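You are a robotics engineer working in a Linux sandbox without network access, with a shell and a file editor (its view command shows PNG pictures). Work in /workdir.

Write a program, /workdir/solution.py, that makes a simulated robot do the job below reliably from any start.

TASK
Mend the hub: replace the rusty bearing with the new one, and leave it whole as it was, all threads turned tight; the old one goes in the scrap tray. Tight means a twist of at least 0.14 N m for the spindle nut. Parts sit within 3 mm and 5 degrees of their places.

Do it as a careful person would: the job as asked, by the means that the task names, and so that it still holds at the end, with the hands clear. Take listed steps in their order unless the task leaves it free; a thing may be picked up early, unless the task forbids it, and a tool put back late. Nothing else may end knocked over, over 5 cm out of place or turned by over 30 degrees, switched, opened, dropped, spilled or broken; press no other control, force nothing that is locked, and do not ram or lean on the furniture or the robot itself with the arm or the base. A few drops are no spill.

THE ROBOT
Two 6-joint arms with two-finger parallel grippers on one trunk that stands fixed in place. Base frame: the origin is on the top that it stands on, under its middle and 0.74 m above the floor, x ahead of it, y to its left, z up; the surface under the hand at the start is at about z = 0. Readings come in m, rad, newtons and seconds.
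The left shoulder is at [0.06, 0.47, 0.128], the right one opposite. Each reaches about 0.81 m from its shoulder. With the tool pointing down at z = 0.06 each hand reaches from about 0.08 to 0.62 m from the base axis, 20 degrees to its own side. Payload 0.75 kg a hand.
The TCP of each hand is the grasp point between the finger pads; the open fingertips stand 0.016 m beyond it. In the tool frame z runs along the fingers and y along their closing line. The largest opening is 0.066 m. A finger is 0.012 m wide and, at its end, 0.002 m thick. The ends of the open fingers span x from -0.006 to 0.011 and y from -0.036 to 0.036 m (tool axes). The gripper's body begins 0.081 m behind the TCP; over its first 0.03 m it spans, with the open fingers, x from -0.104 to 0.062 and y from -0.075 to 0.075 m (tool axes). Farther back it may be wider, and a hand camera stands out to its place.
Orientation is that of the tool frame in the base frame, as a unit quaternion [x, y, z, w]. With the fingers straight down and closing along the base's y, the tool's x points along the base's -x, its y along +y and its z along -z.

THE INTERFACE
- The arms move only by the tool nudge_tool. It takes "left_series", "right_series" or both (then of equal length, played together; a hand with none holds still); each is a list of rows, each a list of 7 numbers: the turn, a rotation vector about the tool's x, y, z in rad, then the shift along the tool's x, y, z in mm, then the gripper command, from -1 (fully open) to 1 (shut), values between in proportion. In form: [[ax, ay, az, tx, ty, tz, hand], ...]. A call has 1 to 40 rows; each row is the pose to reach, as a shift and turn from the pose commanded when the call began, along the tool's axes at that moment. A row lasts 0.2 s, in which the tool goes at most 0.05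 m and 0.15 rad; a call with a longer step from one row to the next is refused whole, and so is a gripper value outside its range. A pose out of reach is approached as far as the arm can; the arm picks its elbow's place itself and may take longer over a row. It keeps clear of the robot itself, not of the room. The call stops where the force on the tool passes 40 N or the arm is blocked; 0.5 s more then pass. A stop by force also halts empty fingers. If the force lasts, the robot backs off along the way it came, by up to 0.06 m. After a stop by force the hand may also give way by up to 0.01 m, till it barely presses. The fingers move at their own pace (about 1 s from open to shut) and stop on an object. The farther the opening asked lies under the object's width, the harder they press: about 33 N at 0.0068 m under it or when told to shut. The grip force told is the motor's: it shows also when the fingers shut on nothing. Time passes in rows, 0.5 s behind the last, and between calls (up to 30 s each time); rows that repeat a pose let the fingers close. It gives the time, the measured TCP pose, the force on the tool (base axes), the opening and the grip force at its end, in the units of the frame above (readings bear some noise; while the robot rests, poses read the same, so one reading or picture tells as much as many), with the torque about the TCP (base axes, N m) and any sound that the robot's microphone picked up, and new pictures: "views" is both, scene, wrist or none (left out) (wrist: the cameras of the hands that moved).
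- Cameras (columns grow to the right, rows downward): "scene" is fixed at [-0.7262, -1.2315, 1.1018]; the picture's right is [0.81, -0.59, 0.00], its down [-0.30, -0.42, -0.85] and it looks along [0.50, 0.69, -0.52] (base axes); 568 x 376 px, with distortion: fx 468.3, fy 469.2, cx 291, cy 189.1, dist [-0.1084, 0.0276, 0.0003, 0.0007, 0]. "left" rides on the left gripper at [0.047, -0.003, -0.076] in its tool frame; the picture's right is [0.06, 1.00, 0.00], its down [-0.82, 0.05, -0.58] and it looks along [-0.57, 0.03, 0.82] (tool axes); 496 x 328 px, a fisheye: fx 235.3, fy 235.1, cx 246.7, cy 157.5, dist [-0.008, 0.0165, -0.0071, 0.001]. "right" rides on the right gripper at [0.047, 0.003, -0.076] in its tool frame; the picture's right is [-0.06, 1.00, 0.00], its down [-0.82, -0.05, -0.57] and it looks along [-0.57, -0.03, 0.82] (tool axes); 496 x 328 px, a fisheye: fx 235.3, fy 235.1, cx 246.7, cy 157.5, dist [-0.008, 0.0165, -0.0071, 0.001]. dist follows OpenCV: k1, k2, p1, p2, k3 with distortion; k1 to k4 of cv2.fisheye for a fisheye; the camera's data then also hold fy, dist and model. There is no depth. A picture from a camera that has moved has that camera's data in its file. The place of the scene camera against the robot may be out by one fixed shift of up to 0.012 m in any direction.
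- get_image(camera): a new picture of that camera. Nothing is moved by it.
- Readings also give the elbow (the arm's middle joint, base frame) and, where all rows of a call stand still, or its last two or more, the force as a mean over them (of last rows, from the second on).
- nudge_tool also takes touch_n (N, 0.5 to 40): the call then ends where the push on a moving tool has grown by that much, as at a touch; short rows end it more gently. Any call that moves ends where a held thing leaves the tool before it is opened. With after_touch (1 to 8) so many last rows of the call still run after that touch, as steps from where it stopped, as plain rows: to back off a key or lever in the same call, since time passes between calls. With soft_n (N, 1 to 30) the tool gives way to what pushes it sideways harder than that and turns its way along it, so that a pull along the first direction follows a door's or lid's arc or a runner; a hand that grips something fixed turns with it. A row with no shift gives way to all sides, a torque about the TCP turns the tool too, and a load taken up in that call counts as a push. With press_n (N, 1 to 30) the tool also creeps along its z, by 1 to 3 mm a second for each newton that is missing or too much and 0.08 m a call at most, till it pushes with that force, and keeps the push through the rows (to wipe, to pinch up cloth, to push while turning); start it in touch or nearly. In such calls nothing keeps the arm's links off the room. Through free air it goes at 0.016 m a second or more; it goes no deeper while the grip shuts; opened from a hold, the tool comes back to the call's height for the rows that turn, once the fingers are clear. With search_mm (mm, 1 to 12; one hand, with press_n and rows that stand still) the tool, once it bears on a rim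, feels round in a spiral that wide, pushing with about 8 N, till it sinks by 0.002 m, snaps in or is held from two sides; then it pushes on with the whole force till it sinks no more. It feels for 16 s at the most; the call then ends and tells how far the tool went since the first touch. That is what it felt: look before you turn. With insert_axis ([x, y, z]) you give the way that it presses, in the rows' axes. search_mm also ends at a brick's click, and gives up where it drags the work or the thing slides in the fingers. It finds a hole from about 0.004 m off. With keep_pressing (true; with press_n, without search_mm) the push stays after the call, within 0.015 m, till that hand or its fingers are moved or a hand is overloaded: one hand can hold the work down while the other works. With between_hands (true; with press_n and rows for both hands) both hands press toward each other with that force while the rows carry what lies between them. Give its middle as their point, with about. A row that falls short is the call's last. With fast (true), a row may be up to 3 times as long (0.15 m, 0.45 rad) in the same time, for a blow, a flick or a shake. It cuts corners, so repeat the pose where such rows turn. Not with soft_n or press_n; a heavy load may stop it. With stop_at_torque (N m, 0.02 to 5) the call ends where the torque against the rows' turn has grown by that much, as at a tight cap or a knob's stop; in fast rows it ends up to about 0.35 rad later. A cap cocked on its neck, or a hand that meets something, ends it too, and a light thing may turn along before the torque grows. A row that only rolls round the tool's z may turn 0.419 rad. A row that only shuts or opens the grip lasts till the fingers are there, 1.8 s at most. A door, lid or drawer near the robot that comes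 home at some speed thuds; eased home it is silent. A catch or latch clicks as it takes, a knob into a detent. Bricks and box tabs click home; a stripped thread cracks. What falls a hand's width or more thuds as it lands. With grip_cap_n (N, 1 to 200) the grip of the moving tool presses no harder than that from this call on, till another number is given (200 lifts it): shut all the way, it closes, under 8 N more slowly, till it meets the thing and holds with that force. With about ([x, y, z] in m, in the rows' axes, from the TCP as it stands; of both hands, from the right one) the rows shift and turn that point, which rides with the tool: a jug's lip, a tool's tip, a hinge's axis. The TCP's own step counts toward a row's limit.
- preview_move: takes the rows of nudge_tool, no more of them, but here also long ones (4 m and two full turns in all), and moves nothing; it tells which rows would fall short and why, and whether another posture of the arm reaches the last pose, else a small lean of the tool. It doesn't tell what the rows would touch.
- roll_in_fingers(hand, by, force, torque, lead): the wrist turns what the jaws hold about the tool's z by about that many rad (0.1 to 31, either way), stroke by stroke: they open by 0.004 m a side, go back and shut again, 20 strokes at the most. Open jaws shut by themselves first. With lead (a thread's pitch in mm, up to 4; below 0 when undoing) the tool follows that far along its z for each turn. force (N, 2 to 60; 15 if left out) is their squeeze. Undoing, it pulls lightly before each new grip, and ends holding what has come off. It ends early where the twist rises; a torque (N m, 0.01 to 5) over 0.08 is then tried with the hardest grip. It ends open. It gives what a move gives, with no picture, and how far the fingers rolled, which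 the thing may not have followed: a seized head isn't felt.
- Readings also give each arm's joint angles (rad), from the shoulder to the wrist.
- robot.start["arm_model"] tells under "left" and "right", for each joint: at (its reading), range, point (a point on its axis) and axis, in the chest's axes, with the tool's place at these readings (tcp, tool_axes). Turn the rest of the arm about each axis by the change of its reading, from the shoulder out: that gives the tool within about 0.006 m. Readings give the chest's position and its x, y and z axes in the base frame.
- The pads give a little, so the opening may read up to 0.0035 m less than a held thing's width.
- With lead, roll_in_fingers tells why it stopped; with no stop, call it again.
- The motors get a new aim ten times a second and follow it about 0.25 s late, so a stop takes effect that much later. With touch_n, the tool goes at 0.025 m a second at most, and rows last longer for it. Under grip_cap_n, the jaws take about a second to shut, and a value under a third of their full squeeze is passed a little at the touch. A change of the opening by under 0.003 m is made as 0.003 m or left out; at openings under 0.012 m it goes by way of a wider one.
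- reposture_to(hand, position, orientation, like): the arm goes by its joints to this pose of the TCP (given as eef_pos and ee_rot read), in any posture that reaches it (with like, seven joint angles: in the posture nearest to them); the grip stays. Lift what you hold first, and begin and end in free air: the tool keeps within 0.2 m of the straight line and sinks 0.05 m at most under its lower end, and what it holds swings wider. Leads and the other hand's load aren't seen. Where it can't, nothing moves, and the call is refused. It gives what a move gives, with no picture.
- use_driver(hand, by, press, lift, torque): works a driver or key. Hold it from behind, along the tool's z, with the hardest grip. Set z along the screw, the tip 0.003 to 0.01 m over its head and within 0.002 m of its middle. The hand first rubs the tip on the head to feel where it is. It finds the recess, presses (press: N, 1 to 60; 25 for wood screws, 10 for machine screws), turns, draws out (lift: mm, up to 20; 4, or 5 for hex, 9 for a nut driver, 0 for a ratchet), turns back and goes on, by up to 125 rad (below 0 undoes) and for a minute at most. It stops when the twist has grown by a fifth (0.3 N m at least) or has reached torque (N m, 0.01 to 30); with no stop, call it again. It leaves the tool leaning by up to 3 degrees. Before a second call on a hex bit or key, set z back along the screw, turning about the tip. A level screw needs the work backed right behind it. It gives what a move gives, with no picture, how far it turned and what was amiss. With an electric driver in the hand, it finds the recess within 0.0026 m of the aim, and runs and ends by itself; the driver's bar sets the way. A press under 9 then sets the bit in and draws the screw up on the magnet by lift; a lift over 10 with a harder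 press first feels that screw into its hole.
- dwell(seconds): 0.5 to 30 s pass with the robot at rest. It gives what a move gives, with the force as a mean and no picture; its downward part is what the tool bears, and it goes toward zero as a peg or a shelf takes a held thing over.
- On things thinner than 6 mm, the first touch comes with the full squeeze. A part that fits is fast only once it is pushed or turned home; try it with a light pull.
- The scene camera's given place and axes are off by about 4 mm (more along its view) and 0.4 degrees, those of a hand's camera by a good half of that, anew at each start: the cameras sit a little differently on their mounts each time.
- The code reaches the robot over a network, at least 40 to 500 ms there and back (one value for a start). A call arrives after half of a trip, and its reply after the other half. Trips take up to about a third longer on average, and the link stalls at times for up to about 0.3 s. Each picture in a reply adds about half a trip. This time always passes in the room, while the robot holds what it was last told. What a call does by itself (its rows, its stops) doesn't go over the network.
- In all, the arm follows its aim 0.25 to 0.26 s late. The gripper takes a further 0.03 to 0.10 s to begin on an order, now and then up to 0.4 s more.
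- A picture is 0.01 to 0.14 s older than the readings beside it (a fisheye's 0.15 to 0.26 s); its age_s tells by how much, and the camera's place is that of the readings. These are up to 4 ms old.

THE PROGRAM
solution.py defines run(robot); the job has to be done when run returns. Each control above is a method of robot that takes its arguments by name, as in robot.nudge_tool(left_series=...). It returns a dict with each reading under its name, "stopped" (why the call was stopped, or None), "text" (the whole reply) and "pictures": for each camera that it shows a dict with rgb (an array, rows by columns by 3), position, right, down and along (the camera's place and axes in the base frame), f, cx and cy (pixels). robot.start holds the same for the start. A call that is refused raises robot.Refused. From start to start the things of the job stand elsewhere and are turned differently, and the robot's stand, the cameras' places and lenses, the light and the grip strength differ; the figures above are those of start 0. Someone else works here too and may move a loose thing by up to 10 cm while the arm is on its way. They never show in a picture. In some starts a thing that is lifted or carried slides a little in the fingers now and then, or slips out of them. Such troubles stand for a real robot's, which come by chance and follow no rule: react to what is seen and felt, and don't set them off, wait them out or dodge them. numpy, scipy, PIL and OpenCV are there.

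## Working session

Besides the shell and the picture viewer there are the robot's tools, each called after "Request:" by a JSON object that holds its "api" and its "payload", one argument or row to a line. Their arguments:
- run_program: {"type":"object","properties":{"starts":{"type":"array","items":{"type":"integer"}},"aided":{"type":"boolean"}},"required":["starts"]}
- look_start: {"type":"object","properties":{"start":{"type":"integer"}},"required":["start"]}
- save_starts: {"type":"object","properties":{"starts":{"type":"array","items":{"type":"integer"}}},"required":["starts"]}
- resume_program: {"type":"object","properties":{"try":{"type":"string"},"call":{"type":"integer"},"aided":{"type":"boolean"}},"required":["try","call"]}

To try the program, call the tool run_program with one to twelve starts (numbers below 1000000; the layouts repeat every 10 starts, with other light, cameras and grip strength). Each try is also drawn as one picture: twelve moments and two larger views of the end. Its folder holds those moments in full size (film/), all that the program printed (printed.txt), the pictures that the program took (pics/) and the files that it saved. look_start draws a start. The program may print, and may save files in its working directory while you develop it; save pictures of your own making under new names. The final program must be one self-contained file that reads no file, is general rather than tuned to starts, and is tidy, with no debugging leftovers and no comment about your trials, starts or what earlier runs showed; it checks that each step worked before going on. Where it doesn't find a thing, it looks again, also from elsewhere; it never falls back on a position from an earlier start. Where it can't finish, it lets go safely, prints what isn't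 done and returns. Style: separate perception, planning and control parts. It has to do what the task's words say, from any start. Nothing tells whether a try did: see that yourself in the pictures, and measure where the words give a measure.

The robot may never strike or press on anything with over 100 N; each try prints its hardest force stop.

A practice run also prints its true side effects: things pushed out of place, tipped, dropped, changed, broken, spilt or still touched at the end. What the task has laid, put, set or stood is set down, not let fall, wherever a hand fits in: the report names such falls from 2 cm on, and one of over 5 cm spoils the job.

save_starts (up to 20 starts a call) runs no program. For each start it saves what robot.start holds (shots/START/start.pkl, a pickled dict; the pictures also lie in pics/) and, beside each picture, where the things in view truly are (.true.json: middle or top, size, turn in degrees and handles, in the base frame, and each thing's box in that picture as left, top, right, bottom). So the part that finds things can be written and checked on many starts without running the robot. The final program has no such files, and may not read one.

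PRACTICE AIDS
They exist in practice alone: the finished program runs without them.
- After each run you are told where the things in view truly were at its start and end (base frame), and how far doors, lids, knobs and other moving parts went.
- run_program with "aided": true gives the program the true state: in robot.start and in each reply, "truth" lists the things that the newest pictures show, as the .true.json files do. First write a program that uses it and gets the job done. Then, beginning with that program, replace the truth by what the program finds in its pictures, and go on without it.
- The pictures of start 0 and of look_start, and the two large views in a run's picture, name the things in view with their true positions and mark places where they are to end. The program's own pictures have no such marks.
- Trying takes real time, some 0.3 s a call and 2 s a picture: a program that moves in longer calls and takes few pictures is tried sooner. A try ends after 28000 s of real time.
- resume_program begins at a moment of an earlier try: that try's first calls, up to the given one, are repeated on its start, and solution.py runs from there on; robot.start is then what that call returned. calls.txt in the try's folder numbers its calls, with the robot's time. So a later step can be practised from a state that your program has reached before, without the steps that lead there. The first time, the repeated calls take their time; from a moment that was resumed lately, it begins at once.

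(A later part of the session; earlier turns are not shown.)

```bash
cd /workdir && awk '$1>=169 && $1<=330' runs/100_start125/trace.txt | grep -v -E '^ *[0-9]+ +(\.\. |> gauge|> draw_up|!! None every|> reaches|> examine|> survey|< survey|> find_ch|> take|> reach_for|> mount|> fetch|\. settle n1|~ fit pic)' | cut -c1-190 | head -70
```

```text
 169     W spindle nut [0.053, 0.071, 0.014] tilt 90 yaw -18.0 was [0.139, 0.051, 0.149] -90.0
 169 Mishap: the left arm was stopped on its way: SAB.
 169  > recover nut
 174   > locate nut
 174    > see_studs
 179     ~ fit_hub pic 179 P([142.8  51.1  40.1] tilt 0.5 yaw -47 s0.60) our-stud hub d[1.8 0.1 0.1] t0 y-94.0
 189    ~ find_upright pic 189 P([ 30.4 170.6   0. ] tilt 0.0 yaw 49 s0.32) 
 189    < find_changes ([55.0, 60.0, 0.0] [225.0, 225.0, 0.0] [210.0, 130.0, 0.0] [90.0, 255.0, 0.0])
 199     ~ fit_twice pic 199 P([51.6 66.5 15.3] tilt 89.9 yaw 39 s0.46) spindle nut d[-1.4 -4.5  9.3] t90 y-18.0
 199    < examine P([51.6 66.5 15.3] tilt 89.9 yaw 39 s0.46)
 209     ~ fit_twice pic 209 P([234.6 208.   13.9] tilt 89.9 yaw 81 s0.13) 
 209    < examine P([234.6 208.   13.9] tilt 89.9 yaw 81 s0.13)
 219     ~ fit_twice pic 219 P([227.7 144.8  13.8] tilt 89.7 yaw 130 s0.08) 
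 219    < examine P([227.7 144.8  13.8] tilt 89.7 yaw 130 s0.08)
 229     ~ fit_twice pic 229 P([ 64.  285.4  13.6] tilt 89.9 yaw 61 s0.16) 
 229    < examine P([ 64.  285.4  13.6] tilt 89.9 yaw 61 s0.16)
 239     ~ fit_twice pic 239 P([ 36.5 140.9  13.8] tilt 89.7 yaw -107 s0.13) 
 239    < examine P([ 36.5 140.9  13.8] tilt 89.7 yaw -107 s0.13)
 249     ~ fit_twice pic 249 P([136.1  49.7 109.9] tilt 0.3 yaw 15 s-0.05) uter bearing d[-3.9 -0.3 19.9] t0 y-94.0 | indle washer d[-3.9 -0.3  3.4] t0 y-94.0
 249    < examine P([136.1  49.7 109.9] tilt 0.3 yaw 15 s-0.05)
 249    > see_seat left nut
 254    < see_seat P([141.1  52.2 110.3] tilt 0.2 yaw 5 s-0.05)
 264     ~ fit_twice pic 264 P([185.   33.2  86. ] tilt 89.9 yaw 127 s-0.16) 
 264    < examine P([185.   33.2  86. ] tilt 89.9 yaw 127 s-0.16)
 274     ~ fit_twice pic 274 P([131.4 112.8  85.5] tilt 89.9 yaw 147 s-0.02) 
 274    < examine P([131.4 112.8  85.5] tilt 89.9 yaw 147 s-0.02)
 284     ~ fit_twice pic 284 P([65.1 71.4 86.2] tilt 89.7 yaw -176 s-0.12) 
 284    < examine P([65.1 71.4 86.2] tilt 89.7 yaw -176 s-0.12)
 294     ~ fit_twice pic 294 P([154.1 -14.9  85.2] tilt 89.9 yaw 128 s-0.04) 
 294    < examine P([154.1 -14.9  85.2] tilt 89.9 yaw 128 s-0.04)
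 294  > stow nut
 294     > grasps left nut P([51.6 66.5 15.3] tilt 89.9 yaw 39 s0.46) 0.0504 ()
 294     < grasps ((-1.847 -0.75) (-1.847 -0.35) (-1.847 0) (-4.988 0.6))
 295     < reaches True
 302     . settle n4  l [54.9 78.8 92.8] off[-0.3 -0.5  0.9] F[ 2. -2. 16.] Tz-0.30 w0.0656
 303     W four-stud hub [0.139, 0.051, 0.076] tilt 1 yaw -107.0 was [0.141, 0.051, 0.076] -94.0
 305     !! stopped in row 2 (left hand): the force on the tool passed its limit at 47 N (the readings are from after the stop); the commanded pose is now the measured one
 305 Mishap: the left hand does not get to its place.
 305  > recover nut
 310   > locate nut
 315     W four-stud hub [0.141, 0.05, 0.076] tilt 0 yaw -102.0 was [0.139, 0.051, 0.076] -107.0
 320     ~ fit_twice pic 320 P([54.8 82.6 15.9] tilt 89.4 yaw 100 s0.55) spindle nut d[ 1.8 11.6  9.9] t90 y-18.0
 320    < examine P([54.8 82.6 15.9] tilt 89.4 yaw 100 s0.55)
 320  > stow nut
 320     > grasps left nut P([54.8 82.6 15.9] tilt 89.4 yaw 100 s0.55) 0.0504 (arr)
 320     < grasps ((-1.906 -0.35) (-1.906 0.6) (1.236 0) (-5.047 0))
 321     < reaches True
 328 Mishap: the left hand does not get to its place.
 328  > recover nut
```

```bash
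cd /workdir && cat tmp/p1.py; cat tmp/t8.py
```

```text
import sys,io,pickle,glob
for f in sorted(glob.glob('/workdir/src/*.py')): exec(open(f).read())
exec(open('/workdir/dev/trace.py').read())
def state(run,step):
    D.spy=None
    return _U(open(f'/workdir/runs/{run}/state_{step:02d}.pkl','rb')).load()[2]
exec(open('tmp/p1.py').read())
ims=[]
for r in ['090_start90','090_start91','090_start92','090_start93','091_start94','091_start95','091_start96','091_start97','091_start98','091_start99','091_start102','091_start103']:
    b=state(r,12).bench
    P=b.planner(); im=np.zeros(GRID.shape[:2]+(3,),np.uint8)
    for k,d in enumerate(P.distances): im[d<0]=(30+25*k,)*3
    im[b.free&(im[...,0]==0)]=(0,90,0)
    im=cv2.resize(im[::-1,::-1],None,fx=1.5,fy=1.5,interpolation=0); cv2.putText(im,r[9:]+' %.2f'%np.percentile(GRID[b.free][:,0],1),(3,14),0,.5,(0,0,255)); ims.append(im)
cv2.imwrite('tmp/m.png',np.vstack([np.hstack(ims[i:i+4]) for i in (0,4,8)]))
```

```bash
cd /workdir && ls && wc -l src/*.py && cat src/20_plan.py
```

```text
dev
pics
runs
shots
solution.py
src
start0
tmp
trace.txt
   108 src/00_head.py
   255 src/10_view.py
    42 src/11_hand.py
   135 src/12_parts.py
   201 src/13_find.py
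   326 src/20_plan.py
   302 src/30_arm.py
   221 src/40_hand.py
   127 src/41_fit.py
   187 src/42_hub.py
   213 src/43_scout.py
   182 src/50_job.py
  2299 total


# ---------------------------------------------------------------- planning

TALL = 0.28
MAST = np.zeros(3)
MAST_RADIUS = 0.04
STUD_YAW = 1.4
STUD_LEAN = 0.49
STUD_OPENING = 0.024
PAD = np.array([FINGER_MIDDLE, 0.0, 0.007])
HUB_HIGH = SPINDLE_TOP + 0.016
HUB_LOW = 0.07
LEAN_RANGE = -0.75, 0.6
ROLLS = np.radians(np.arange(-135, 136, 15))
ASKEW = 0.15
ASIDE = 0.022


def hand_points(opening):
    """Points in the tool frame that outline the fingers, their rail, the cameras and the wrist."""
    half = [[FINGER_MIDDLE, opening / 2 + 0.003, FINGER_REACH], [0.062, 0.015, -0.07]]
    half += [[x * width, opening / 2 + out, z] for x in (-1, 1) for width, out, z in
             ((0.014, 0.015, -0.01), (0.028, 0.028, -0.045))]
    half += [[x, y, -0.075] for x in (-0.03, 0.0, 0.03) for y in (0.025, 0.05, 0.075)]
    half += [[x, y, -0.085] for x in (-0.104, -0.085, -0.065, -0.045) for y in (0.0, 0.024)]
    half += [[-0.104, y, -0.115] for y in (0.0, 0.024)]
    half += [[x, 0.035, z] for x in (-0.035, 0.035) for z in (-0.13, -0.17, -0.21)]
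    return np.vstack([half, np.array(half) * [1, -1, 1]])


def grasp_over(foot, tips, yaw):
    """The hand with its fingers down round an axis, their tips at some height over its foot."""
    axes = hand_axes(yaw)
    return Pose(foot + (tips + FINGER_REACH) * UP - FINGER_MIDDLE * axes[:, 0], axes)


def grasp_round(part, pose, yaw, lean):
    """The hand with its fingertips just past the middle of a part."""
    axes = hand_axes(yaw, lean)
    past = part.height / 2 - part.grip
    past = (abs(past) if pose.tilt > 1 else past) + 0.003 * np.sin(pose.tilt)
    return Pose(part.middle(pose) + axes @ [-FINGER_MIDDLE, 0.0, past - FINGER_REACH], axes)


def steadied(pose):
    """A pose without the small tilt that the camera lends an upright thing."""
    return Pose(pose.place, turn(pose.yaw * UP), pose.score) if pose.tilt < ASKEW else pose


def squared(part, pose, yaw):
    """The nearest yaw at which the jaws meet a part squarely: across its axis, or on its flats."""
    if np.sin(pose.tilt) > ASKEW:
        return yaw + wrap(bearing_of(pose.axes[:, 2]) - yaw, np.pi)
    return yaw + wrap(pose.yaw - np.pi / 2 - yaw, part.shape.period) if part.shape.period else yaw


@dataclass
class Load:
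    """A part in the fingers, with its pose in the tool frame."""
    part: Part
    pose: Pose

    @property
    def lean(self):
        """How the hand has to lean for the part to stand upright."""
        return float(np.arctan2(self.pose.axes[0, 2], -self.pose.axes[2, 2]))

    def hand_over(self, place, yaw, tilt=0.0):
        """The hand that holds the part with its lowest point at a place, as upright as it can or at a tilt."""
        axes = hand_axes(yaw, np.clip(self.lean * (abs(self.lean) > 0.05) + tilt, *LEAN_RANGE))
        middle = place + self.part.extent(Pose(place, axes).carry(self.pose).tilt) * UP
        return Pose(middle - axes @ self.part.middle(self.pose), axes)


def leaning(arm, place):
    """The hand leaning out to its own side, where its camera looks straight down."""
    return Pose(np.asarray(place, float), hand_axes(arm.outward * STUD_YAW, STUD_LEAN))


def out_of_the_way(arm):
    return leaning(arm, [0.2, arm.outward * 0.33, 0.32])


def stud_near(hub, angle):
    """The heading of that stud of a hub which lies nearest to a heading."""
    return angle + wrap(hub.yaw - angle, np.pi / 2)


def stud_grasp(arm, hub, angle):
    """The left hand on the stud near a heading, or the right hand on the stud opposite."""
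    stud = hub.apply(arm.outward * STUD_CIRCLE * heading(stud_near(hub, angle) - hub.yaw) + HUB.grip * UP)
    return leaning(arm, stud - leaning(arm, stud).axes @ PAD)


def posts_of(part, pose):
    """The room that a part takes, as upright posts."""
    if part is not HUB:
        return [(part.middle(pose), part.radius + 0.005, max(part.span(pose)[1], 0.02))]
    studs = [pose.apply(STUD_CIRCLE * heading(k * np.pi / 2)) for k in range(4)]
    return [(place, radius, pose.place[2] + height) for place, radius, height in
            [(pose.place, HUB.radius + 0.003, FLANGE_TOP), (pose.place, 0.03, HUB.height),
             *((stud, 0.009, STUD_TOP) for stud in studs)]]


def tray_cells(tray, margin=0.0):
    return (np.abs((GRID - tray.place) @ tray.axes)[..., :2] < TRAY_SIZE / 2 + margin).all(axis=2)


def rear_cells(free):
    """The cells that show no wood because the mast hides them or the bench has ended."""
    x, y = GRID[..., 0], GRID[..., 1]
    return (x < -0.03) & cells_round(MAST, 0.1) | (x < np.percentile(x[free], 1) + 0.04) & (np.abs(y) < 0.33)


def distance_to(cells):
    return CELL * cv2.distanceTransform((~cells).astype(np.uint8), cv2.DIST_L2, 5)


def shortfall(value, wanted):
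    return np.maximum(wanted - value, 0.0)


@dataclass
class HubPlan:
    """Where the hub waits, the heading near which the left hand takes a stud, and how awkward that is."""
    spot: np.ndarray
    angle: float
    cost: float


class Bench:
    """What is known of the bench: the spindle's foot, the bare wood, the tray, and where the parts are."""

    def __init__(self):
        self.axis = self.free = self.tray = self.hub_plan = None
        self.places, self.lost, self.bad_spots, self.misses = {}, {}, [], []

    def seat(self, part):
        return Pose(self.axis + part.seat * UP)

    def on_bench(self, part):
        return part in self.places and part.span(self.places[part])[0] < 0.02

    def in_tray(self, part):
        offset = self.tray.local(self.places[part]).place
        return self.on_bench(part) and (np.abs(offset[:2]) < TRAY_SIZE / 2 - 0.012).all()

    def in_line(self, pose):
        return pose.tilt < ASKEW and apart(pose.place, self.axis) < 0.005

    def in_seat(self, part, pose):
        return self.in_line(pose) and abs(pose.place[2] - part.seat) < 0.005

    def threaded(self, part):
        """Whether a part is upright round the spindle."""
        return part in self.places and self.in_line(self.places[part])

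    def seated(self, part):
        return part in self.places and self.in_seat(part, self.places[part])

    def lookalikes(self, part):
        """The parts round the spindle whose edges may be taken for those of a grey ring."""
        return {other: pose for other, pose in self.places.items()
                if other is not part and self.threaded(other) and other.seat + other.height > part.seat - 0.005}

    def miss(self, part):
        """Note that a part was not where it seemed to be."""
        if part in self.places:
            self.misses.append((part, part.middle(self.places[part])))

    def belief(self, part, pose, last):
        """How likely a find is: more so where the part was last, unless it has been missed there."""
        misses = sum(other is part and norm(place - part.middle(pose)) < 0.008 for other, place in self.misses)
        stayed = last is not None and apart(part.middle(pose), part.middle(last)) < 0.006 + 0.1 * part.radius
        return part.merit(pose) + 0.08 * stayed - 0.1 * misses

    def set_hub(self, place):
        """Note where the hub stands. The outer bearing rides in it, unless it lies on the bench."""
        self.places[HUB] = replace(self.places[HUB], place=place)
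        if not self.on_bench(OUTER):
            self.places[OUTER] = Pose(place + (OUTER.seat - HUB.seat) * UP)

    def clear_of_rim(self, hand):
        """A hand's pose, raised a little if its fingertips would close on the hub's barrel."""
        hub, tips = self.places.get(HUB), hand.along(FINGER_REACH)
        rise = hub.place[2] + HUB.height + 0.0015 - tips[2] if hub and apart(tips, hub.place) < 0.03 else 0.0
        return hand.shifted(rise * UP) if 0.0 < rise < 0.012 else hand

    def top(self):
        """The height of the highest thing on the spindle."""
        return max([SPINDLE_TOP] + [part.span(pose)[1] for part, pose in self.places.items()])

    def open_to(self, part):
        """The cells where a part may have come to lie: on or by the wood, the tray and the fixture."""
        cells = (distance_to(self.free) < 0.03) | tray_cells(self.tray) | cells_round(self.axis, ROUND_FIXTURE)
        cells &= ~cells_round(self.axis, 0.03) & ~cells_round(MAST, MAST_RADIUS + 0.01)
        for other in filter(self.on_bench, self.places):
            cells &= ~cells_round(other.middle(self.places[other]), min(other.radius, 0.03)) | (other is part)
        return cells

    def small_posts(self):
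        """The room that the spindle's stack and the small parts on the bench take."""
        parked = [part for part in self.places if self.on_bench(part) and part is not HUB]
        return [(self.axis, CAP.radius, CAP.seat + CAP.height),
                *(post for part in parked for post in posts_of(part, self.places[part]))]

    def planner(self, without=(), posts=()):
        taken = [post for part, pose in self.places.items() if part not in without for post in posts_of(part, pose)]
        return Planner(self, [*taken, *posts])

    def hub_parking(self, arms, without=(), angles=None):
        stack = [part for part in self.places if part is HUB or not self.on_bench(part)]
        return self.planner([*stack, *without]).hub_parking(arms, self.places[HUB], angles)

    def parking(self, arms, part):
        """A spot for a small part that leaves room for the hub."""
        kept = [] if self.on_bench(HUB) else [(self.hub_plan.spot, HUB.radius + 0.01, HUB.height)]
        return self.planner(posts=kept).parking(arms, part)


class Planner:
    """Finds room on the bench for parts and hands. Posts are (place, radius, height)."""

    LEVELS = np.array([0.001, 0.015, 0.036, 0.05, 0.075, 0.101, 0.115, 0.15, TALL + 0.005])

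    def __init__(self, bench, posts):
        axis, tray = bench.axis, bench.tray
        low = cells_round(axis, ROUND_FIXTURE) | tray_cells(tray, 0.03) | rear_cells(bench.free)
        low |= without_specks(bench.free | low, 0.006) & ~cells_round(MAST, 0.1)
        heights = np.where(bench.free, 0.0, np.where(low, 0.013, TALL))
        heights[tray_cells(tray)] = TRAY_HEIGHT
        heights[tray_cells(tray, -0.012)] = TRAY_FLOOR
        fixed = [(MAST, MAST_RADIUS, 2 * TALL), (axis, 0.025, RUSTY.seat), (axis, 0.012, SPINDLE_TOP)]
        for place, radius, height in fixed + posts:
            heights = np.maximum(heights, height * cells_round(place, radius))
        self.axis = axis
        self.distances = np.array([distance_to(heights >= level) - distance_to(heights < level)
                                   for level in self.LEVELS])
        usable = np.all([self.distances[0] > 0.025, *(~cells_round(spot, 0.025) for spot in bench.bad_spots)], axis=0)
        self.spots = GRID[::2, ::2][usable[::2, ::2]]

    def room(self, points):
        """How far each point is from the nearest thing that stands higher than it."""
        cells = np.round((points - GRID[0, 0])[..., :2] / CELL).astype(int)
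        cells = np.clip(cells, 0, np.array(GRID.shape[:2]) - 1)
        level = np.maximum(np.searchsorted(self.LEVELS, points[..., 2] - 0.005) - 1, 0)
        return self.distances[level, cells[..., 0], cells[..., 1]]

    def hand_room(self, pose, opening, shifts=np.zeros((1, 3))):
        return self.room(pose.apply(hand_points(opening)) + shifts[:, None]).min(axis=1)

    def awkwardness(self, arm, hand, opening):
        """How much room a hand lacks, and a little for a wrist that is far from mid roll."""
        lacks = shortfall(self.room(hand.apply(hand_points(opening))), 0.035)
        roll = abs(wrap(hand_yaw(hand.axes) - arm.chain.facing(hand.place)))
        return lacks.max() + lacks.mean() + 0.003 * roll + 0.1 * shortfall(-roll, -2.6)

    def roomiest(self, arm, place, hand_at, opening):
        """Of the hand's poses over a place at all yaws, the one with the most room."""
        return min((hand_at(arm.chain.facing(place) + roll) for roll in ROLLS),
                   key=lambda hand: self.awkwardness(arm, hand, opening))

    def viewpoints(self, arm, place):
        """Two poses side by side above a place, as low, as near and as upright as there is room for; or none."""
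        for (back, lean), above in product(((0.0, 0.0), (0.0, 0.55), (0.06, 0.3), (0.12, 0.0)), (0.025, 0.05, 0.09)):
            all_axes = [hand_axes(arm.chain.facing(place) + roll, lean) for roll in ROLLS]
            pairs = [[Pose(place + above * UP + axes @ [back, aside, -FINGER_REACH], axes) for aside in (-ASIDE, ASIDE)]
                     for axes in all_axes]
            pairs = [pair for pair in pairs if min(self.hand_room(hand, FULL_OPENING)[0] for hand in pair) >= 0.01]
            if pairs:
                return min(pairs, key=lambda pair: sum(self.awkwardness(arm, hand, FULL_OPENING) for hand in pair))
        return []

    def grasps(self, arm, part, pose, opening, failed):
        """The yaws and leans at which to take a part, the best first: along its axis, roomy, and not as has failed."""
        costs, atop = {}, part.middle(pose)[2] > OUTER.seat + OUTER.height
        for roll in ROLLS:
            yaw = squared(part, pose, arm.chain.facing(pose.place) + roll)
            along = np.arctan2(pose.axes[:, 2] @ heading(yaw), pose.axes[2, 2]) * (pose.tilt > ASKEW)
            for lean in (0.0,) if atop else (np.clip(along, *LEAN_RANGE), 0.0, -0.35, 0.3, *LEAN_RANGE):
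                hand = grasp_round(part, pose, yaw, lean)
                cost = self.awkwardness(arm, hand, opening) + 0.02 * abs(lean - along) + 0.015 * (lean != along)
                cost += sum(0.05 * shortfall(norm(turn_vector(hand.axes @ axes.T)), 0.6) for axes in failed)
                costs[round(yaw, 3), round(lean, 3)] = cost
        return sorted(costs, key=costs.get)

    def detour(self, arm, start, end):
        """A pose halfway between two others, set aside if the hand needs room on the way."""
        middle = arm.chain.between(start, end, 2)[0]
        across = heading(bearing_of(end.place - start.place) + np.pi / 2)

        def cost(aside):
            via = middle.shifted(aside * across)
            way = arm.chain.between(start, via, 5) + arm.chain.between(via, end, 5)
            room = [self.hand_room(pose, FULL_OPENING)[0] for pose in way]
            return shortfall(np.array(room), 0.03).sum() + 0.05 * abs(aside)

        return middle.shifted(min((0.0, 0.03, -0.03, 0.06, -0.06), key=cost) * across)

    def parking(self, arms, part):
        """A free spot near the spindle where these arms reach a small part."""
        hands = [grasp_over(np.zeros(3), part.grip, yaw) for yaw in np.arange(-np.pi, np.pi, np.pi / 6)]
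        room = np.max([self.hand_room(hand, FULL_OPENING, self.spots) for hand in hands], axis=0)
        lacks = 2 * shortfall(self.room(self.spots), part.radius + 0.03) + shortfall(room, 0.03)
        for arm in arms:
            out = np.linalg.norm((self.spots - arm.chain.shoulder)[:, :2], axis=1)
            lacks += shortfall(out, 0.2) + shortfall(-out, -0.47 if len(arms) == 1 else -0.53)
        return self.spots[np.argmin(10 * lacks + np.linalg.norm(self.spots - self.axis, axis=1))]

    def hub_parking(self, arms, hub, angles):
        """A free spot that both hands reach with the hub, and which studs they take, unless that is given."""
        choices = []
        for angle in angles or (np.pi / 2 - 0.25, np.pi / 2 + 0.25):
            lacks = (shortfall(self.room(self.spots), 0.055)
                     + shortfall(self.room(self.spots + 0.022 * UP), HUB.radius + 0.02))
            strain = np.zeros(len(self.spots))
            for arm in arms:
                hand = stud_grasp(arm, replace(hub, place=np.zeros(3)), angle)
                wrist = hand.along(-WRIST_BEHIND) + HUB_LOW * UP
                reach = np.linalg.norm(self.spots + wrist - arm.chain.shoulder, axis=1)
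                lacks += shortfall(self.hand_room(hand, STUD_OPENING, self.spots), 0.02) + shortfall(-reach, -0.57)
                strain = np.maximum(strain, reach)
            cost = 30 * lacks + strain + 8 * shortfall(-strain, -0.525) + np.linalg.norm(self.spots - self.axis, axis=1)
            choices.append(HubPlan(self.spots[cost.argmin()], angle, cost.min()))
        return min(choices, key=lambda plan: plan.cost)
```

```bash
cd /workdir && cat tmp/p1.py tmp/t8.py; cat dev/build.py; ls -d runs/* | tail -5
```

```text
import sys,io,pickle,glob
for f in sorted(glob.glob('/workdir/src/*.py')): exec(open(f).read())
exec(open('/workdir/dev/trace.py').read())
def state(run,step):
    D.spy=None
    return _U(open(f'/workdir/runs/{run}/state_{step:02d}.pkl','rb')).load()[2]
exec(open('tmp/p1.py').read())
ims=[]
for r in ['090_start90','090_start91','090_start92','090_start93','091_start94','091_start95','091_start96','091_start97','091_start98','091_start99','091_start102','091_start103']:
    b=state(r,12).bench
    P=b.planner(); im=np.zeros(GRID.shape[:2]+(3,),np.uint8)
    for k,d in enumerate(P.distances): im[d<0]=(30+25*k,)*3
    im[b.free&(im[...,0]==0)]=(0,90,0)
    im=cv2.resize(im[::-1,::-1],None,fx=1.5,fy=1.5,interpolation=0); cv2.putText(im,r[9:]+' %.2f'%np.percentile(GRID[b.free][:,0],1),(3,14),0,.5,(0,0,255)); ims.append(im)
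cv2.imwrite('tmp/m.png',np.vstack([np.hstack(ims[i:i+4]) for i in (0,4,8)]))
"""build.py [final | dev [LAST] | resume RUN STEP [LAST]]"""
import sys,glob,base64,zlib,re
src=''.join(open(f).read() for f in sorted(glob.glob('/workdir/src/*.py'))); a=sys.argv[1:]
if a[0]!='final':
    resume=None; last=int(a[1]) if a[0]=='dev' and len(a)>1 else int(a[3]) if len(a)>3 else 99
    if a[0]=='resume':
        resume=base64.b64encode(zlib.compress(open(f'/workdir/runs/{a[1]}/state_{int(a[2]):02d}.pkl','rb').read())).decode()
        print([l for l in open(f'/workdir/runs/{a[1]}/trace.txt') if l.startswith(f'=== step {a[2]} ')])
    src+=open('/workdir/dev/trace.py').read()+open('/workdir/dev/sab.py').read()+f'\nRESUME={resume!r}\nLAST={last}\n'
    import os,pickle
    sab=eval(os.environ.get('SAB','{}')); keys={}
    for s,v in sab.items():
        if s=='*': keys[s]=v; continue
        S=pickle.load(open(f'/workdir/shots/{s}/start.pkl','rb')); keys['%.3f'%S['left_eef_pos'][1]+'%.3f'%S['right_eef_pos'][2]]=v
    src+=f'SAB={keys!r}\n'
open('/workdir/solution.py','w').write(src); compile(src,'s','exec'); print('built',len(src.split('\n')),'lines')
import dis,builtins,types
g={'__name__':'x'}; plain=''.join(open(f).read() for f in sorted(glob.glob('/workdir/src/*.py'))); code=compile(plain,'s','exec'); exec(code,g)
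def walk(c):
    yield c
    for k in c.co_consts:
        if isinstance(k,types.CodeType): yield from walk(k)
used={i.argval for c in walk(code) for i in dis.get_instructions(c) if i.opname in('LOAD_GLOBAL','LOAD_NAME')}
attrs={i.argval for c in walk(code) for i in dis.get_instructions(c) if i.opname in('LOAD_ATTR','LOAD_METHOD')}
glob_={i.argval for c in walk(code) for i in dis.get_instructions(c) if i.opname=='LOAD_GLOBAL'}
print('undefined',[n for n in glob_ if n not in g and not hasattr(builtins,n)],'unused',[n for n in g if n not in used and not n.startswith('__') and n!='run'],
  [f'{k}.{n}' for k,c in g.items() if isinstance(c,type) and c.__module__=='x' for n in vars(c) if not n.startswith('__') and n not in attrs],
  'long',[i+1 for i,l in enumerate(plain.split('\n')) if len(l)>120])
runs/100_start123
runs/100_start124
runs/100_start125
runs/100_start126
runs/100_start127
```

```bash
cd /workdir && cat src/50_job.py src/43_scout.py
```

```text
# --------------------------------------------------------------------- job

TRIES = 8


class Job:
    """Strip the hub, change the bearing, and build it up again. Each step can be taken again after a mishap."""

    def __init__(self, robot):
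        self.bench = Bench()
        self.hands = [Hand(robot, side, self.bench) for side in ("left", "right")]
        self.hands[0].partner, self.hands[1].partner = self.hands[::-1]
        self.scout = Scout(self.hands, self.bench)
        self.carrier = HubCarrier(self.hands, self.bench)
        self.first_yaw = None

    @property
    def near(self):
        return self.scout.nearest(self.bench.axis)

    def steps(self):
        """What is to be done, in order: in words, as a call, and the part that it handles."""
        def each(words, step, *parts):
            return [(words.format(part.name), partial(step, part), part) for part in parts]

        room = [("look over the bench", self.scout.map_bench, None), ("make room for the hub", self.make_room, FRESH)]
        return [("find the hub", self.take_stock, None), *room, ("sight the spindle", self.sight_hub, None),
                *each("take off the {}", self.stow, CAP, NUT, WASHER), *room,
                ("lift off the hub", self.remove_hub, HUB), ("sight the bare spindle", self.sight_fixture, None),
                *each("take off the {}", self.stow, SPACER), ("scrap the rusty bearing", self.scrap, RUSTY),
                *each("fit the {}", self.mount, FRESH, SPACER), ("put back the hub", self.refit_hub, HUB),
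                *each("fit the {}", self.mount, OUTER, WASHER, NUT, CAP),
                ("check the scrap tray", self.scrap, RUSTY), ("turn the hub as it stood", self.turn_back, None)]

    def attempt(self, step, part):
        for count in range(TRIES):
            try:
                if count:
                    self.recover(part)
                return step()
            except Trouble as trouble:
                print(f"Mishap: {trouble}.")
        raise Trouble("no more tries")

    def recover(self, part):
        """Free the hands, and find out what has become of the part."""
        parked = self.free_hands()
        stand_by(*self.hands)
        if part and not parked:
            self.scout.locate(part)
        if part is HUB and not self.bench.on_bench(OUTER):
            self.check_outer()

    def check_outer(self):
        """If the outer bearing has come out of the hub, put it on the bench."""
        bench, hub = self.bench, self.bench.places[HUB]
        bench.set_hub(hub.place)
        with suppress(Trouble):
            self.scout.locate(OUTER)
            inside = OUTER.middle(hub.local(bench.places[OUTER]))
            if inside[2] > HUB.height or norm(inside[:2]) > OUTER.radius:
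                self.attempt(partial(self.stow, OUTER), OUTER)
        bench.set_hub(hub.place)

    def free_hands(self):
        """Put down what is held; True if it was parked."""
        self.carrier.let_down()
        return any([hand.clear() for hand in self.hands])

    def stop(self):
        """Put down whatever is held, if need be just where it is, and take the hands away."""
        for action in (self.free_hands, self.carrier.let_down, *(hand.give_up for hand in self.hands)):
            with suppress(Trouble):
                action()
        stand_by(*self.hands)

    def take_stock(self):
        self.scout.find_hub()
        for hand in self.hands:
            above = at_height(self.bench.places[HUB].place, 0.2) + [0, hand.outward * 0.04, 0]
            self.scout.calibrate_on_hub(hand, leaning(hand, above))
            stand_by(hand)
        for part in (RUSTY, SPACER, OUTER, WASHER, NUT, CAP):
            self.bench.places[part] = self.bench.seat(part)

    def make_room(self):
        """Choose the hub's waiting place; move the new bearing if a much better one is under it."""
        bench = self.bench
        bench.hub_plan, cleared = bench.hub_parking(self.hands), bench.hub_parking(self.hands, without=[FRESH])
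        if cleared.cost < bench.hub_plan.cost - 0.25:
            bench.hub_plan = cleared
            hand = self.scout.nearest(bench.places[FRESH].place)
            hand.take(FRESH)
            hand.park()

    def sight_hub(self):
        self.near.travel(self.near.over_spindle(0.165), 0.003)
        self.scout.calibrate_on_hub(self.near, self.near.over_spindle(0.165))
        if self.first_yaw is None:
            self.first_yaw = self.bench.places[HUB].yaw

    def turn_back(self):
        for _ in range(4):
            self.sight_hub()
            angle = wrap(self.first_yaw - self.bench.places[HUB].yaw, HUB.shape.period)
            if abs(angle) < 0.035:
                return
            spin_hub(self.near, angle)
        raise Trouble("the hub does not turn")

    def sight_fixture(self):
        for hand in (self.near.partner, self.near):
            self.scout.calibrate_on_fixture(hand)

    def stow(self, part):
        """Get a part to stand upright on the bench."""
        for _ in range(5):
            if self.bench.on_bench(part) and self.bench.places[part].tilt < ASKEW:
                return
            hand = self.scout.hand_for(self.bench.places[part].place)
            hand.take(part)
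            hand.park()
        raise Trouble(f"the {part.name} does not come to stand upright")

    def fetch(self, part):
        """Get a part upright into the hand that is to fit it, if need be by way of the bench."""
        for _ in range(4):
            place, steady = self.bench.places[part].place, self.bench.on_bench(part) or self.bench.threaded(part)
            hand = self.scout.nearest(place) if part is FRESH else self.scout.hand_for(place)
            hand.take(part)
            fitter = hand if part is FRESH else self.near
            if steady and hand is fitter and abs(hand.load.lean) < ASKEW:
                return hand
            hand.park(*{fitter} - {hand})
        raise Trouble(f"the {part.name} does not come to stand upright")

    def scrap(self):
        bench = self.bench
        hand = self.scout.nearest(bench.tray.place)
        if not bench.in_tray(RUSTY):
            if not bench.threaded(RUSTY) and self.scout.nearest(bench.places[RUSTY].place) is not hand:
                hand.partner.take(RUSTY)
                hand.partner.park(hand)
            hand.take(RUSTY)
            self.scout.see_tray(hand)
            hand.set_down(bench.tray.place + TRAY_FLOOR * UP)
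        hand.set_jaws(FULL_OPENING)
        bench.places[RUSTY] = fit_part(self.scout.see_tray(hand), RUSTY, bench.places[RUSTY], 0.015, 0.012)
        if bench.places[RUSTY].score < SEEN or not bench.in_tray(RUSTY):
            raise Trouble("the rusty bearing is not in the tray")

    def mount(self, part):
        """Fit a small part, unless it has come with the hub, and check it."""
        hand = self.near
        if part is not OUTER or not self.bench.seated(part):
            hand = self.fetch(part)
            {NUT: screw_on, CAP: press_on}.get(part, slide_on)(hand)
        self.scout.confirm(hand, part)

    def remove_hub(self):
        if not self.bench.on_bench(HUB):
            self.carrier.to_bench()
        self.scout.remember()

    def refit_hub(self):
        if not self.bench.seated(HUB):
            self.carrier.to_spindle()
        self.scout.remember()


def run(robot):
    job = Job(robot)
    steps = job.steps()
    for index, (_, step, part) in enumerate(steps):
        try:
            job.attempt(step, part)
        except Trouble:
            print("Not done:", "; ".join(words for words, _, _ in steps[index:]))
            break
    job.stop()


class Scout:
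    """Moves the hands' cameras about to learn where things are."""

    def __init__(self, hands, bench):
        self.hands, self.bench = hands, bench
        self.earlier = []

    def nearest(self, place):
        return min(self.hands, key=lambda hand: apart(hand.chain.shoulder, place))

    def hand_for(self, place):
        """The hand that does the fine work on the spindle, if it reaches a place; else the other."""
        near = self.nearest(self.bench.axis)
        return near if apart(near.chain.shoulder, place) < 0.535 else self.nearest(place)

    def overviews(self):
        """Views of the bench from one high place after another, each with the hand that is there."""
        for (x, y), hand in product(((0.15, 0.06), (0.25, 0.1), (0.15, 0.22)), self.hands):
            hand.move(leaning(hand, [x, hand.outward * y, 0.32]))
            yield hand, hand.look()
            stand_by(hand)

    def find_hub(self):
        lead_together({hand: Pose(at_height(hand.pose.place, max(hand.pose.place[2], 0.32)), hand.pose.axes)
                       for hand in self.hands}, 0.03)
        stand_by(*self.hands)
        for hand, view in self.overviews():
            hub = find_capped_hub(view)
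            if hub.score > SEEN:
                self.bench.places[HUB] = hand.levelled(hub)
                return stand_by(hand)
        raise Trouble("the hub is not to be seen")

    def calibrate_on_hub(self, hand, goal):
        """Learn a hand's errors at a pose over the capped hub; the first look of all fixes the spindle's axis."""
        bench = self.bench
        for count in range(4):
            hand.settle(goal, 0.002)
            guess = Pose(at_height(bench.places[HUB].place, HUB.seat))
            hub = fit_hub(hand.look(), guess, 0.025, 0.015, 0.2, capped=True)
            if hub.score < SEEN:
                raise Trouble(f"the {hand.side} camera does not make out the hub")
            if bench.axis is None:
                bench.axis = at_height(hand.levelled(hub).place, 0.0)
            bench.places[HUB] = Pose(bench.seat(HUB).place, turn(hub.yaw * UP))
            hand.calibrate(hub, bench.seat(HUB).place)
            if count and hub.score > SURE and hub.tilt < 0.02:
                break

    def calibrate_on_fixture(self, hand):
        hand.set_jaws(FULL_OPENING)
        for radius, lean in ((0.015, 0.12), (0.004, 0.04)):
            hand.travel(hand.over_spindle(SPINDLE_TOP + 0.02))
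            fixture = fit_fixture(hand.look(), Pose(self.bench.axis), radius, radius, lean)
            if fixture.score < SEEN:
                raise Trouble(f"the {hand.side} camera does not make out the spindle")
            hand.calibrate(fixture, self.bench.axis)

    def survey(self):
        """Four views of the whole bench from above."""
        axis, views = self.bench.axis, []
        stand_by(*self.hands)
        for hand in self.hands:
            hand.move(leaning(hand, [axis[0], axis[1] / 2 + hand.outward * 0.11, 0.32]))
            views.append(hand.look())
            stand_by(hand)
            views.append(hand.look())
        return views

    def remember(self):
        """Keep how the bench looks, to tell later where a part has fallen."""
        self.earlier = [looks_of(view) for view in self.survey()]

    def map_bench(self):
        """Find the bare wood, the tray and the new bearing."""
        bench, views = self.bench, self.survey()
        tray = find_tray(views)
        if tray.score < 0.6:
            tray = find_tray([view for _, view in self.overviews()])
        if tray.score >= 0.6:
            bench.tray = tray
        if bench.tray is None:
            raise Trouble("the scrap tray is not to be seen")
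        bench.free = free_wood(views, bench.axis)
        fresh = best_of(find_upright(views, FRESH, bench.open_to(FRESH)))
        if fresh.score > SEEN:
            bench.places[FRESH] = fresh
        else:
            self.locate(FRESH)
        for part in filter(bench.on_bench, bench.places):
            bench.free |= cells_round(bench.places[part].place, part.radius + 0.015) & ~tray_cells(bench.tray)
        bench.free = without_specks(bench.free)
        self.earlier = [looks_of(view) for view in views]

    def examine(self, part, guesses, radius, depth):
        """Look closely from two sides; the best of the guesses that is not some other part."""
        bench, top = self.bench, max(part.span(guess)[1] for guess in guesses)
        place = at_height(np.mean([part.middle(guess) for guess in guesses], axis=0), top)
        hand, views = self.hand_for(place), []
        hand.set_jaws(FULL_OPENING)
        for goal in bench.planner().viewpoints(hand, place):
            hand.travel(goal, 0.004)
            views.append(hand.look_for(part))
        if not views:
            raise Trouble("there is no room to look")
        pose = fit_twice(views, part, guesses, radius, depth)
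        for other, known in bench.places.items():
            alike = other.shape is part.shape or bench.on_bench(other) and other is not HUB
            if alike and norm(part.middle(pose) - other.middle(known)) < other.radius:
                return best_of([])
        return pose

    def examine_at(self, part, place, on_edge=False):
        """A washer on its edge looks like any straight edge, so it is sought like that only where it was left so."""
        tilts = part.rests[:1] if part is WASHER and not on_edge else part.rests
        guesses = [pose for tilt in tilts for pose in part.poses(place, tilt)]
        return self.examine(part, guesses, max(0.02, 0.6 * part.radius), 0.012)

    def see_seat(self, hand, part):
        """Look closely for a part in its place on the spindle; the slim spacer shows only from the side."""
        hand.set_jaws(FULL_OPENING)
        goal = hand.over_spindle(max(SPINDLE_TOP, part.seat + part.height) + 0.02)
        hand.travel(goal.shifted(goal.axes @ [0.035, 0.0, 0.014]) if part is SPACER else goal, 0.003)
        return fit_seated(hand.look_for(part), part, self.bench.seat(part))

    def feel_seat(self, hand, part):
        """Close the fingers where an inner part belongs: to a camera, the bare spindle looks much like it."""
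        hand.set_jaws(FULL_OPENING)
        hand.travel(hand.over_spindle(SPINDLE_TOP + 0.02), 0.002)
        hand.settle(hand.over_spindle(part.seat + part.grip + 0.004), 0.002, 0.01)
        hand.jaws(0.0)
        felt = hand.opening > 0.89 * part.width
        hand.jaws(FULL_OPENING)
        hand.move(hand.over_spindle(SPINDLE_TOP + 0.02), 0.01)
        return replace(self.bench.seat(part), score=0.5 * felt)

    def see_studs(self):
        """Note how the hub stands turned on the spindle, where it spins at a touch."""
        bench, hand = self.bench, self.nearest(self.bench.axis)
        hand.set_jaws(FULL_OPENING)
        hand.travel(hand.over_spindle(0.165), 0.003)
        hub = fit_hub(hand.look(), bench.places[HUB], 0.004, 0.004, capped=bench.seated(CAP))
        if hub.score > SEEN:
            bench.places[HUB].axes = turn(hub.yaw * UP)

    def spindle_looks(self, part):
        """A part can hang on the spindle at any height, but askew only near the tip."""
        inner = part in (RUSTY, FRESH, SPACER) and self.bench.on_bench(HUB)
        perched = [pose for z in np.arange(part.seat + 0.01 * inner, SPINDLE_TOP + 0.006, 0.01)
                   for tilt in (np.arange(0.0, 0.9, 0.2) if z > 0.099 and part is not HUB else [0.0])
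                   for pose in part.poses(self.bench.axis + z * UP, tilt)]
        yield partial(self.examine, part, perched, 0.01, 0.005)
        yield partial(self.feel_seat if inner else self.see_seat, self.nearest(self.bench.axis), part)

    def bench_looks(self, part):
        if self.bench.seated(HUB):
            self.see_studs()
        views, allowed = self.survey(), self.bench.open_to(part)
        standing = [pose.place for pose in find_upright(views, part, allowed)]
        for view in views:
            for post in self.bench.small_posts():
                view.hide_post(*post)
        for place in find_changes(self.earlier, views, part, allowed)[:4] + standing[:3]:
            yield partial(self.examine_at, part, place)

    def flange_looks(self, part):
        for angle in np.arange(np.pi / 4, 2 * np.pi, np.pi / 2) if HUB in self.bench.places else []:
            yield partial(self.examine_at, part, self.bench.places[HUB].apply(0.046 * heading(angle) + FLANGE_TOP * UP))

    def locate(self, part):
        """Find a part that is not where it was thought to be: near there, on the spindle, the bench or the hub."""
        bench, best = self.bench, best_of([])
        last = bench.lost[part] = bench.places.pop(part, None) or bench.lost.get(part)
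        expected = last is not None and apart(part.middle(last), bench.axis) < 0.015
        searches = [self.spindle_looks(part), self.bench_looks(part)][::1 if expected else -1]
        if last is not None and not expected:
            under = at_height(part.middle(last), part.span(last)[0])
            searches.insert(0, [partial(self.examine_at, part, under, last.tilt > ASKEW)])
        belief = partial(bench.belief, part, last=last)
        for look in chain(*searches, self.flange_looks(part)):
            try:
                best = max(best, look(), key=lambda pose: (pose.score > SEEN, belief(pose)))
            except Trouble:
                stand_by(*self.hands)
            if belief(best) > SURE:
                break
        if best.score < SEEN:
            raise Trouble(f"the {part.name} is not to be seen")
        bench.places[part] = steadied(best)
        if bench.seated(part):
            bench.places[part].place = bench.seat(part).place

    def confirm(self, hand, part):
        """Make sure that a part sits in its place on the spindle."""
        bench = self.bench
        bench.places[part] = self.see_seat(hand, part)
        if bench.places[part].score < (SURE if part is OUTER else SEEN) or not bench.seated(part):
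            self.locate(part)
        if not bench.seated(part):
            raise Trouble(f"the {part.name} is not in its place")
        bench.places[part] = bench.seat(part)

    def see_tray(self, hand):
        """Look at the tray from above, and note if it has been moved; gives the view."""
        bench = self.bench
        hand.travel(grasp_over(bench.tray.place, 0.17, hand.chain.facing(bench.tray.place)), 0.01)
        view = hand.look()
        tray = find_tray([view])
        if 0.7 < tray.score < 1.4 and apart(tray.place, bench.tray.place) > 0.025:
            bench.tray = tray
        return view
```

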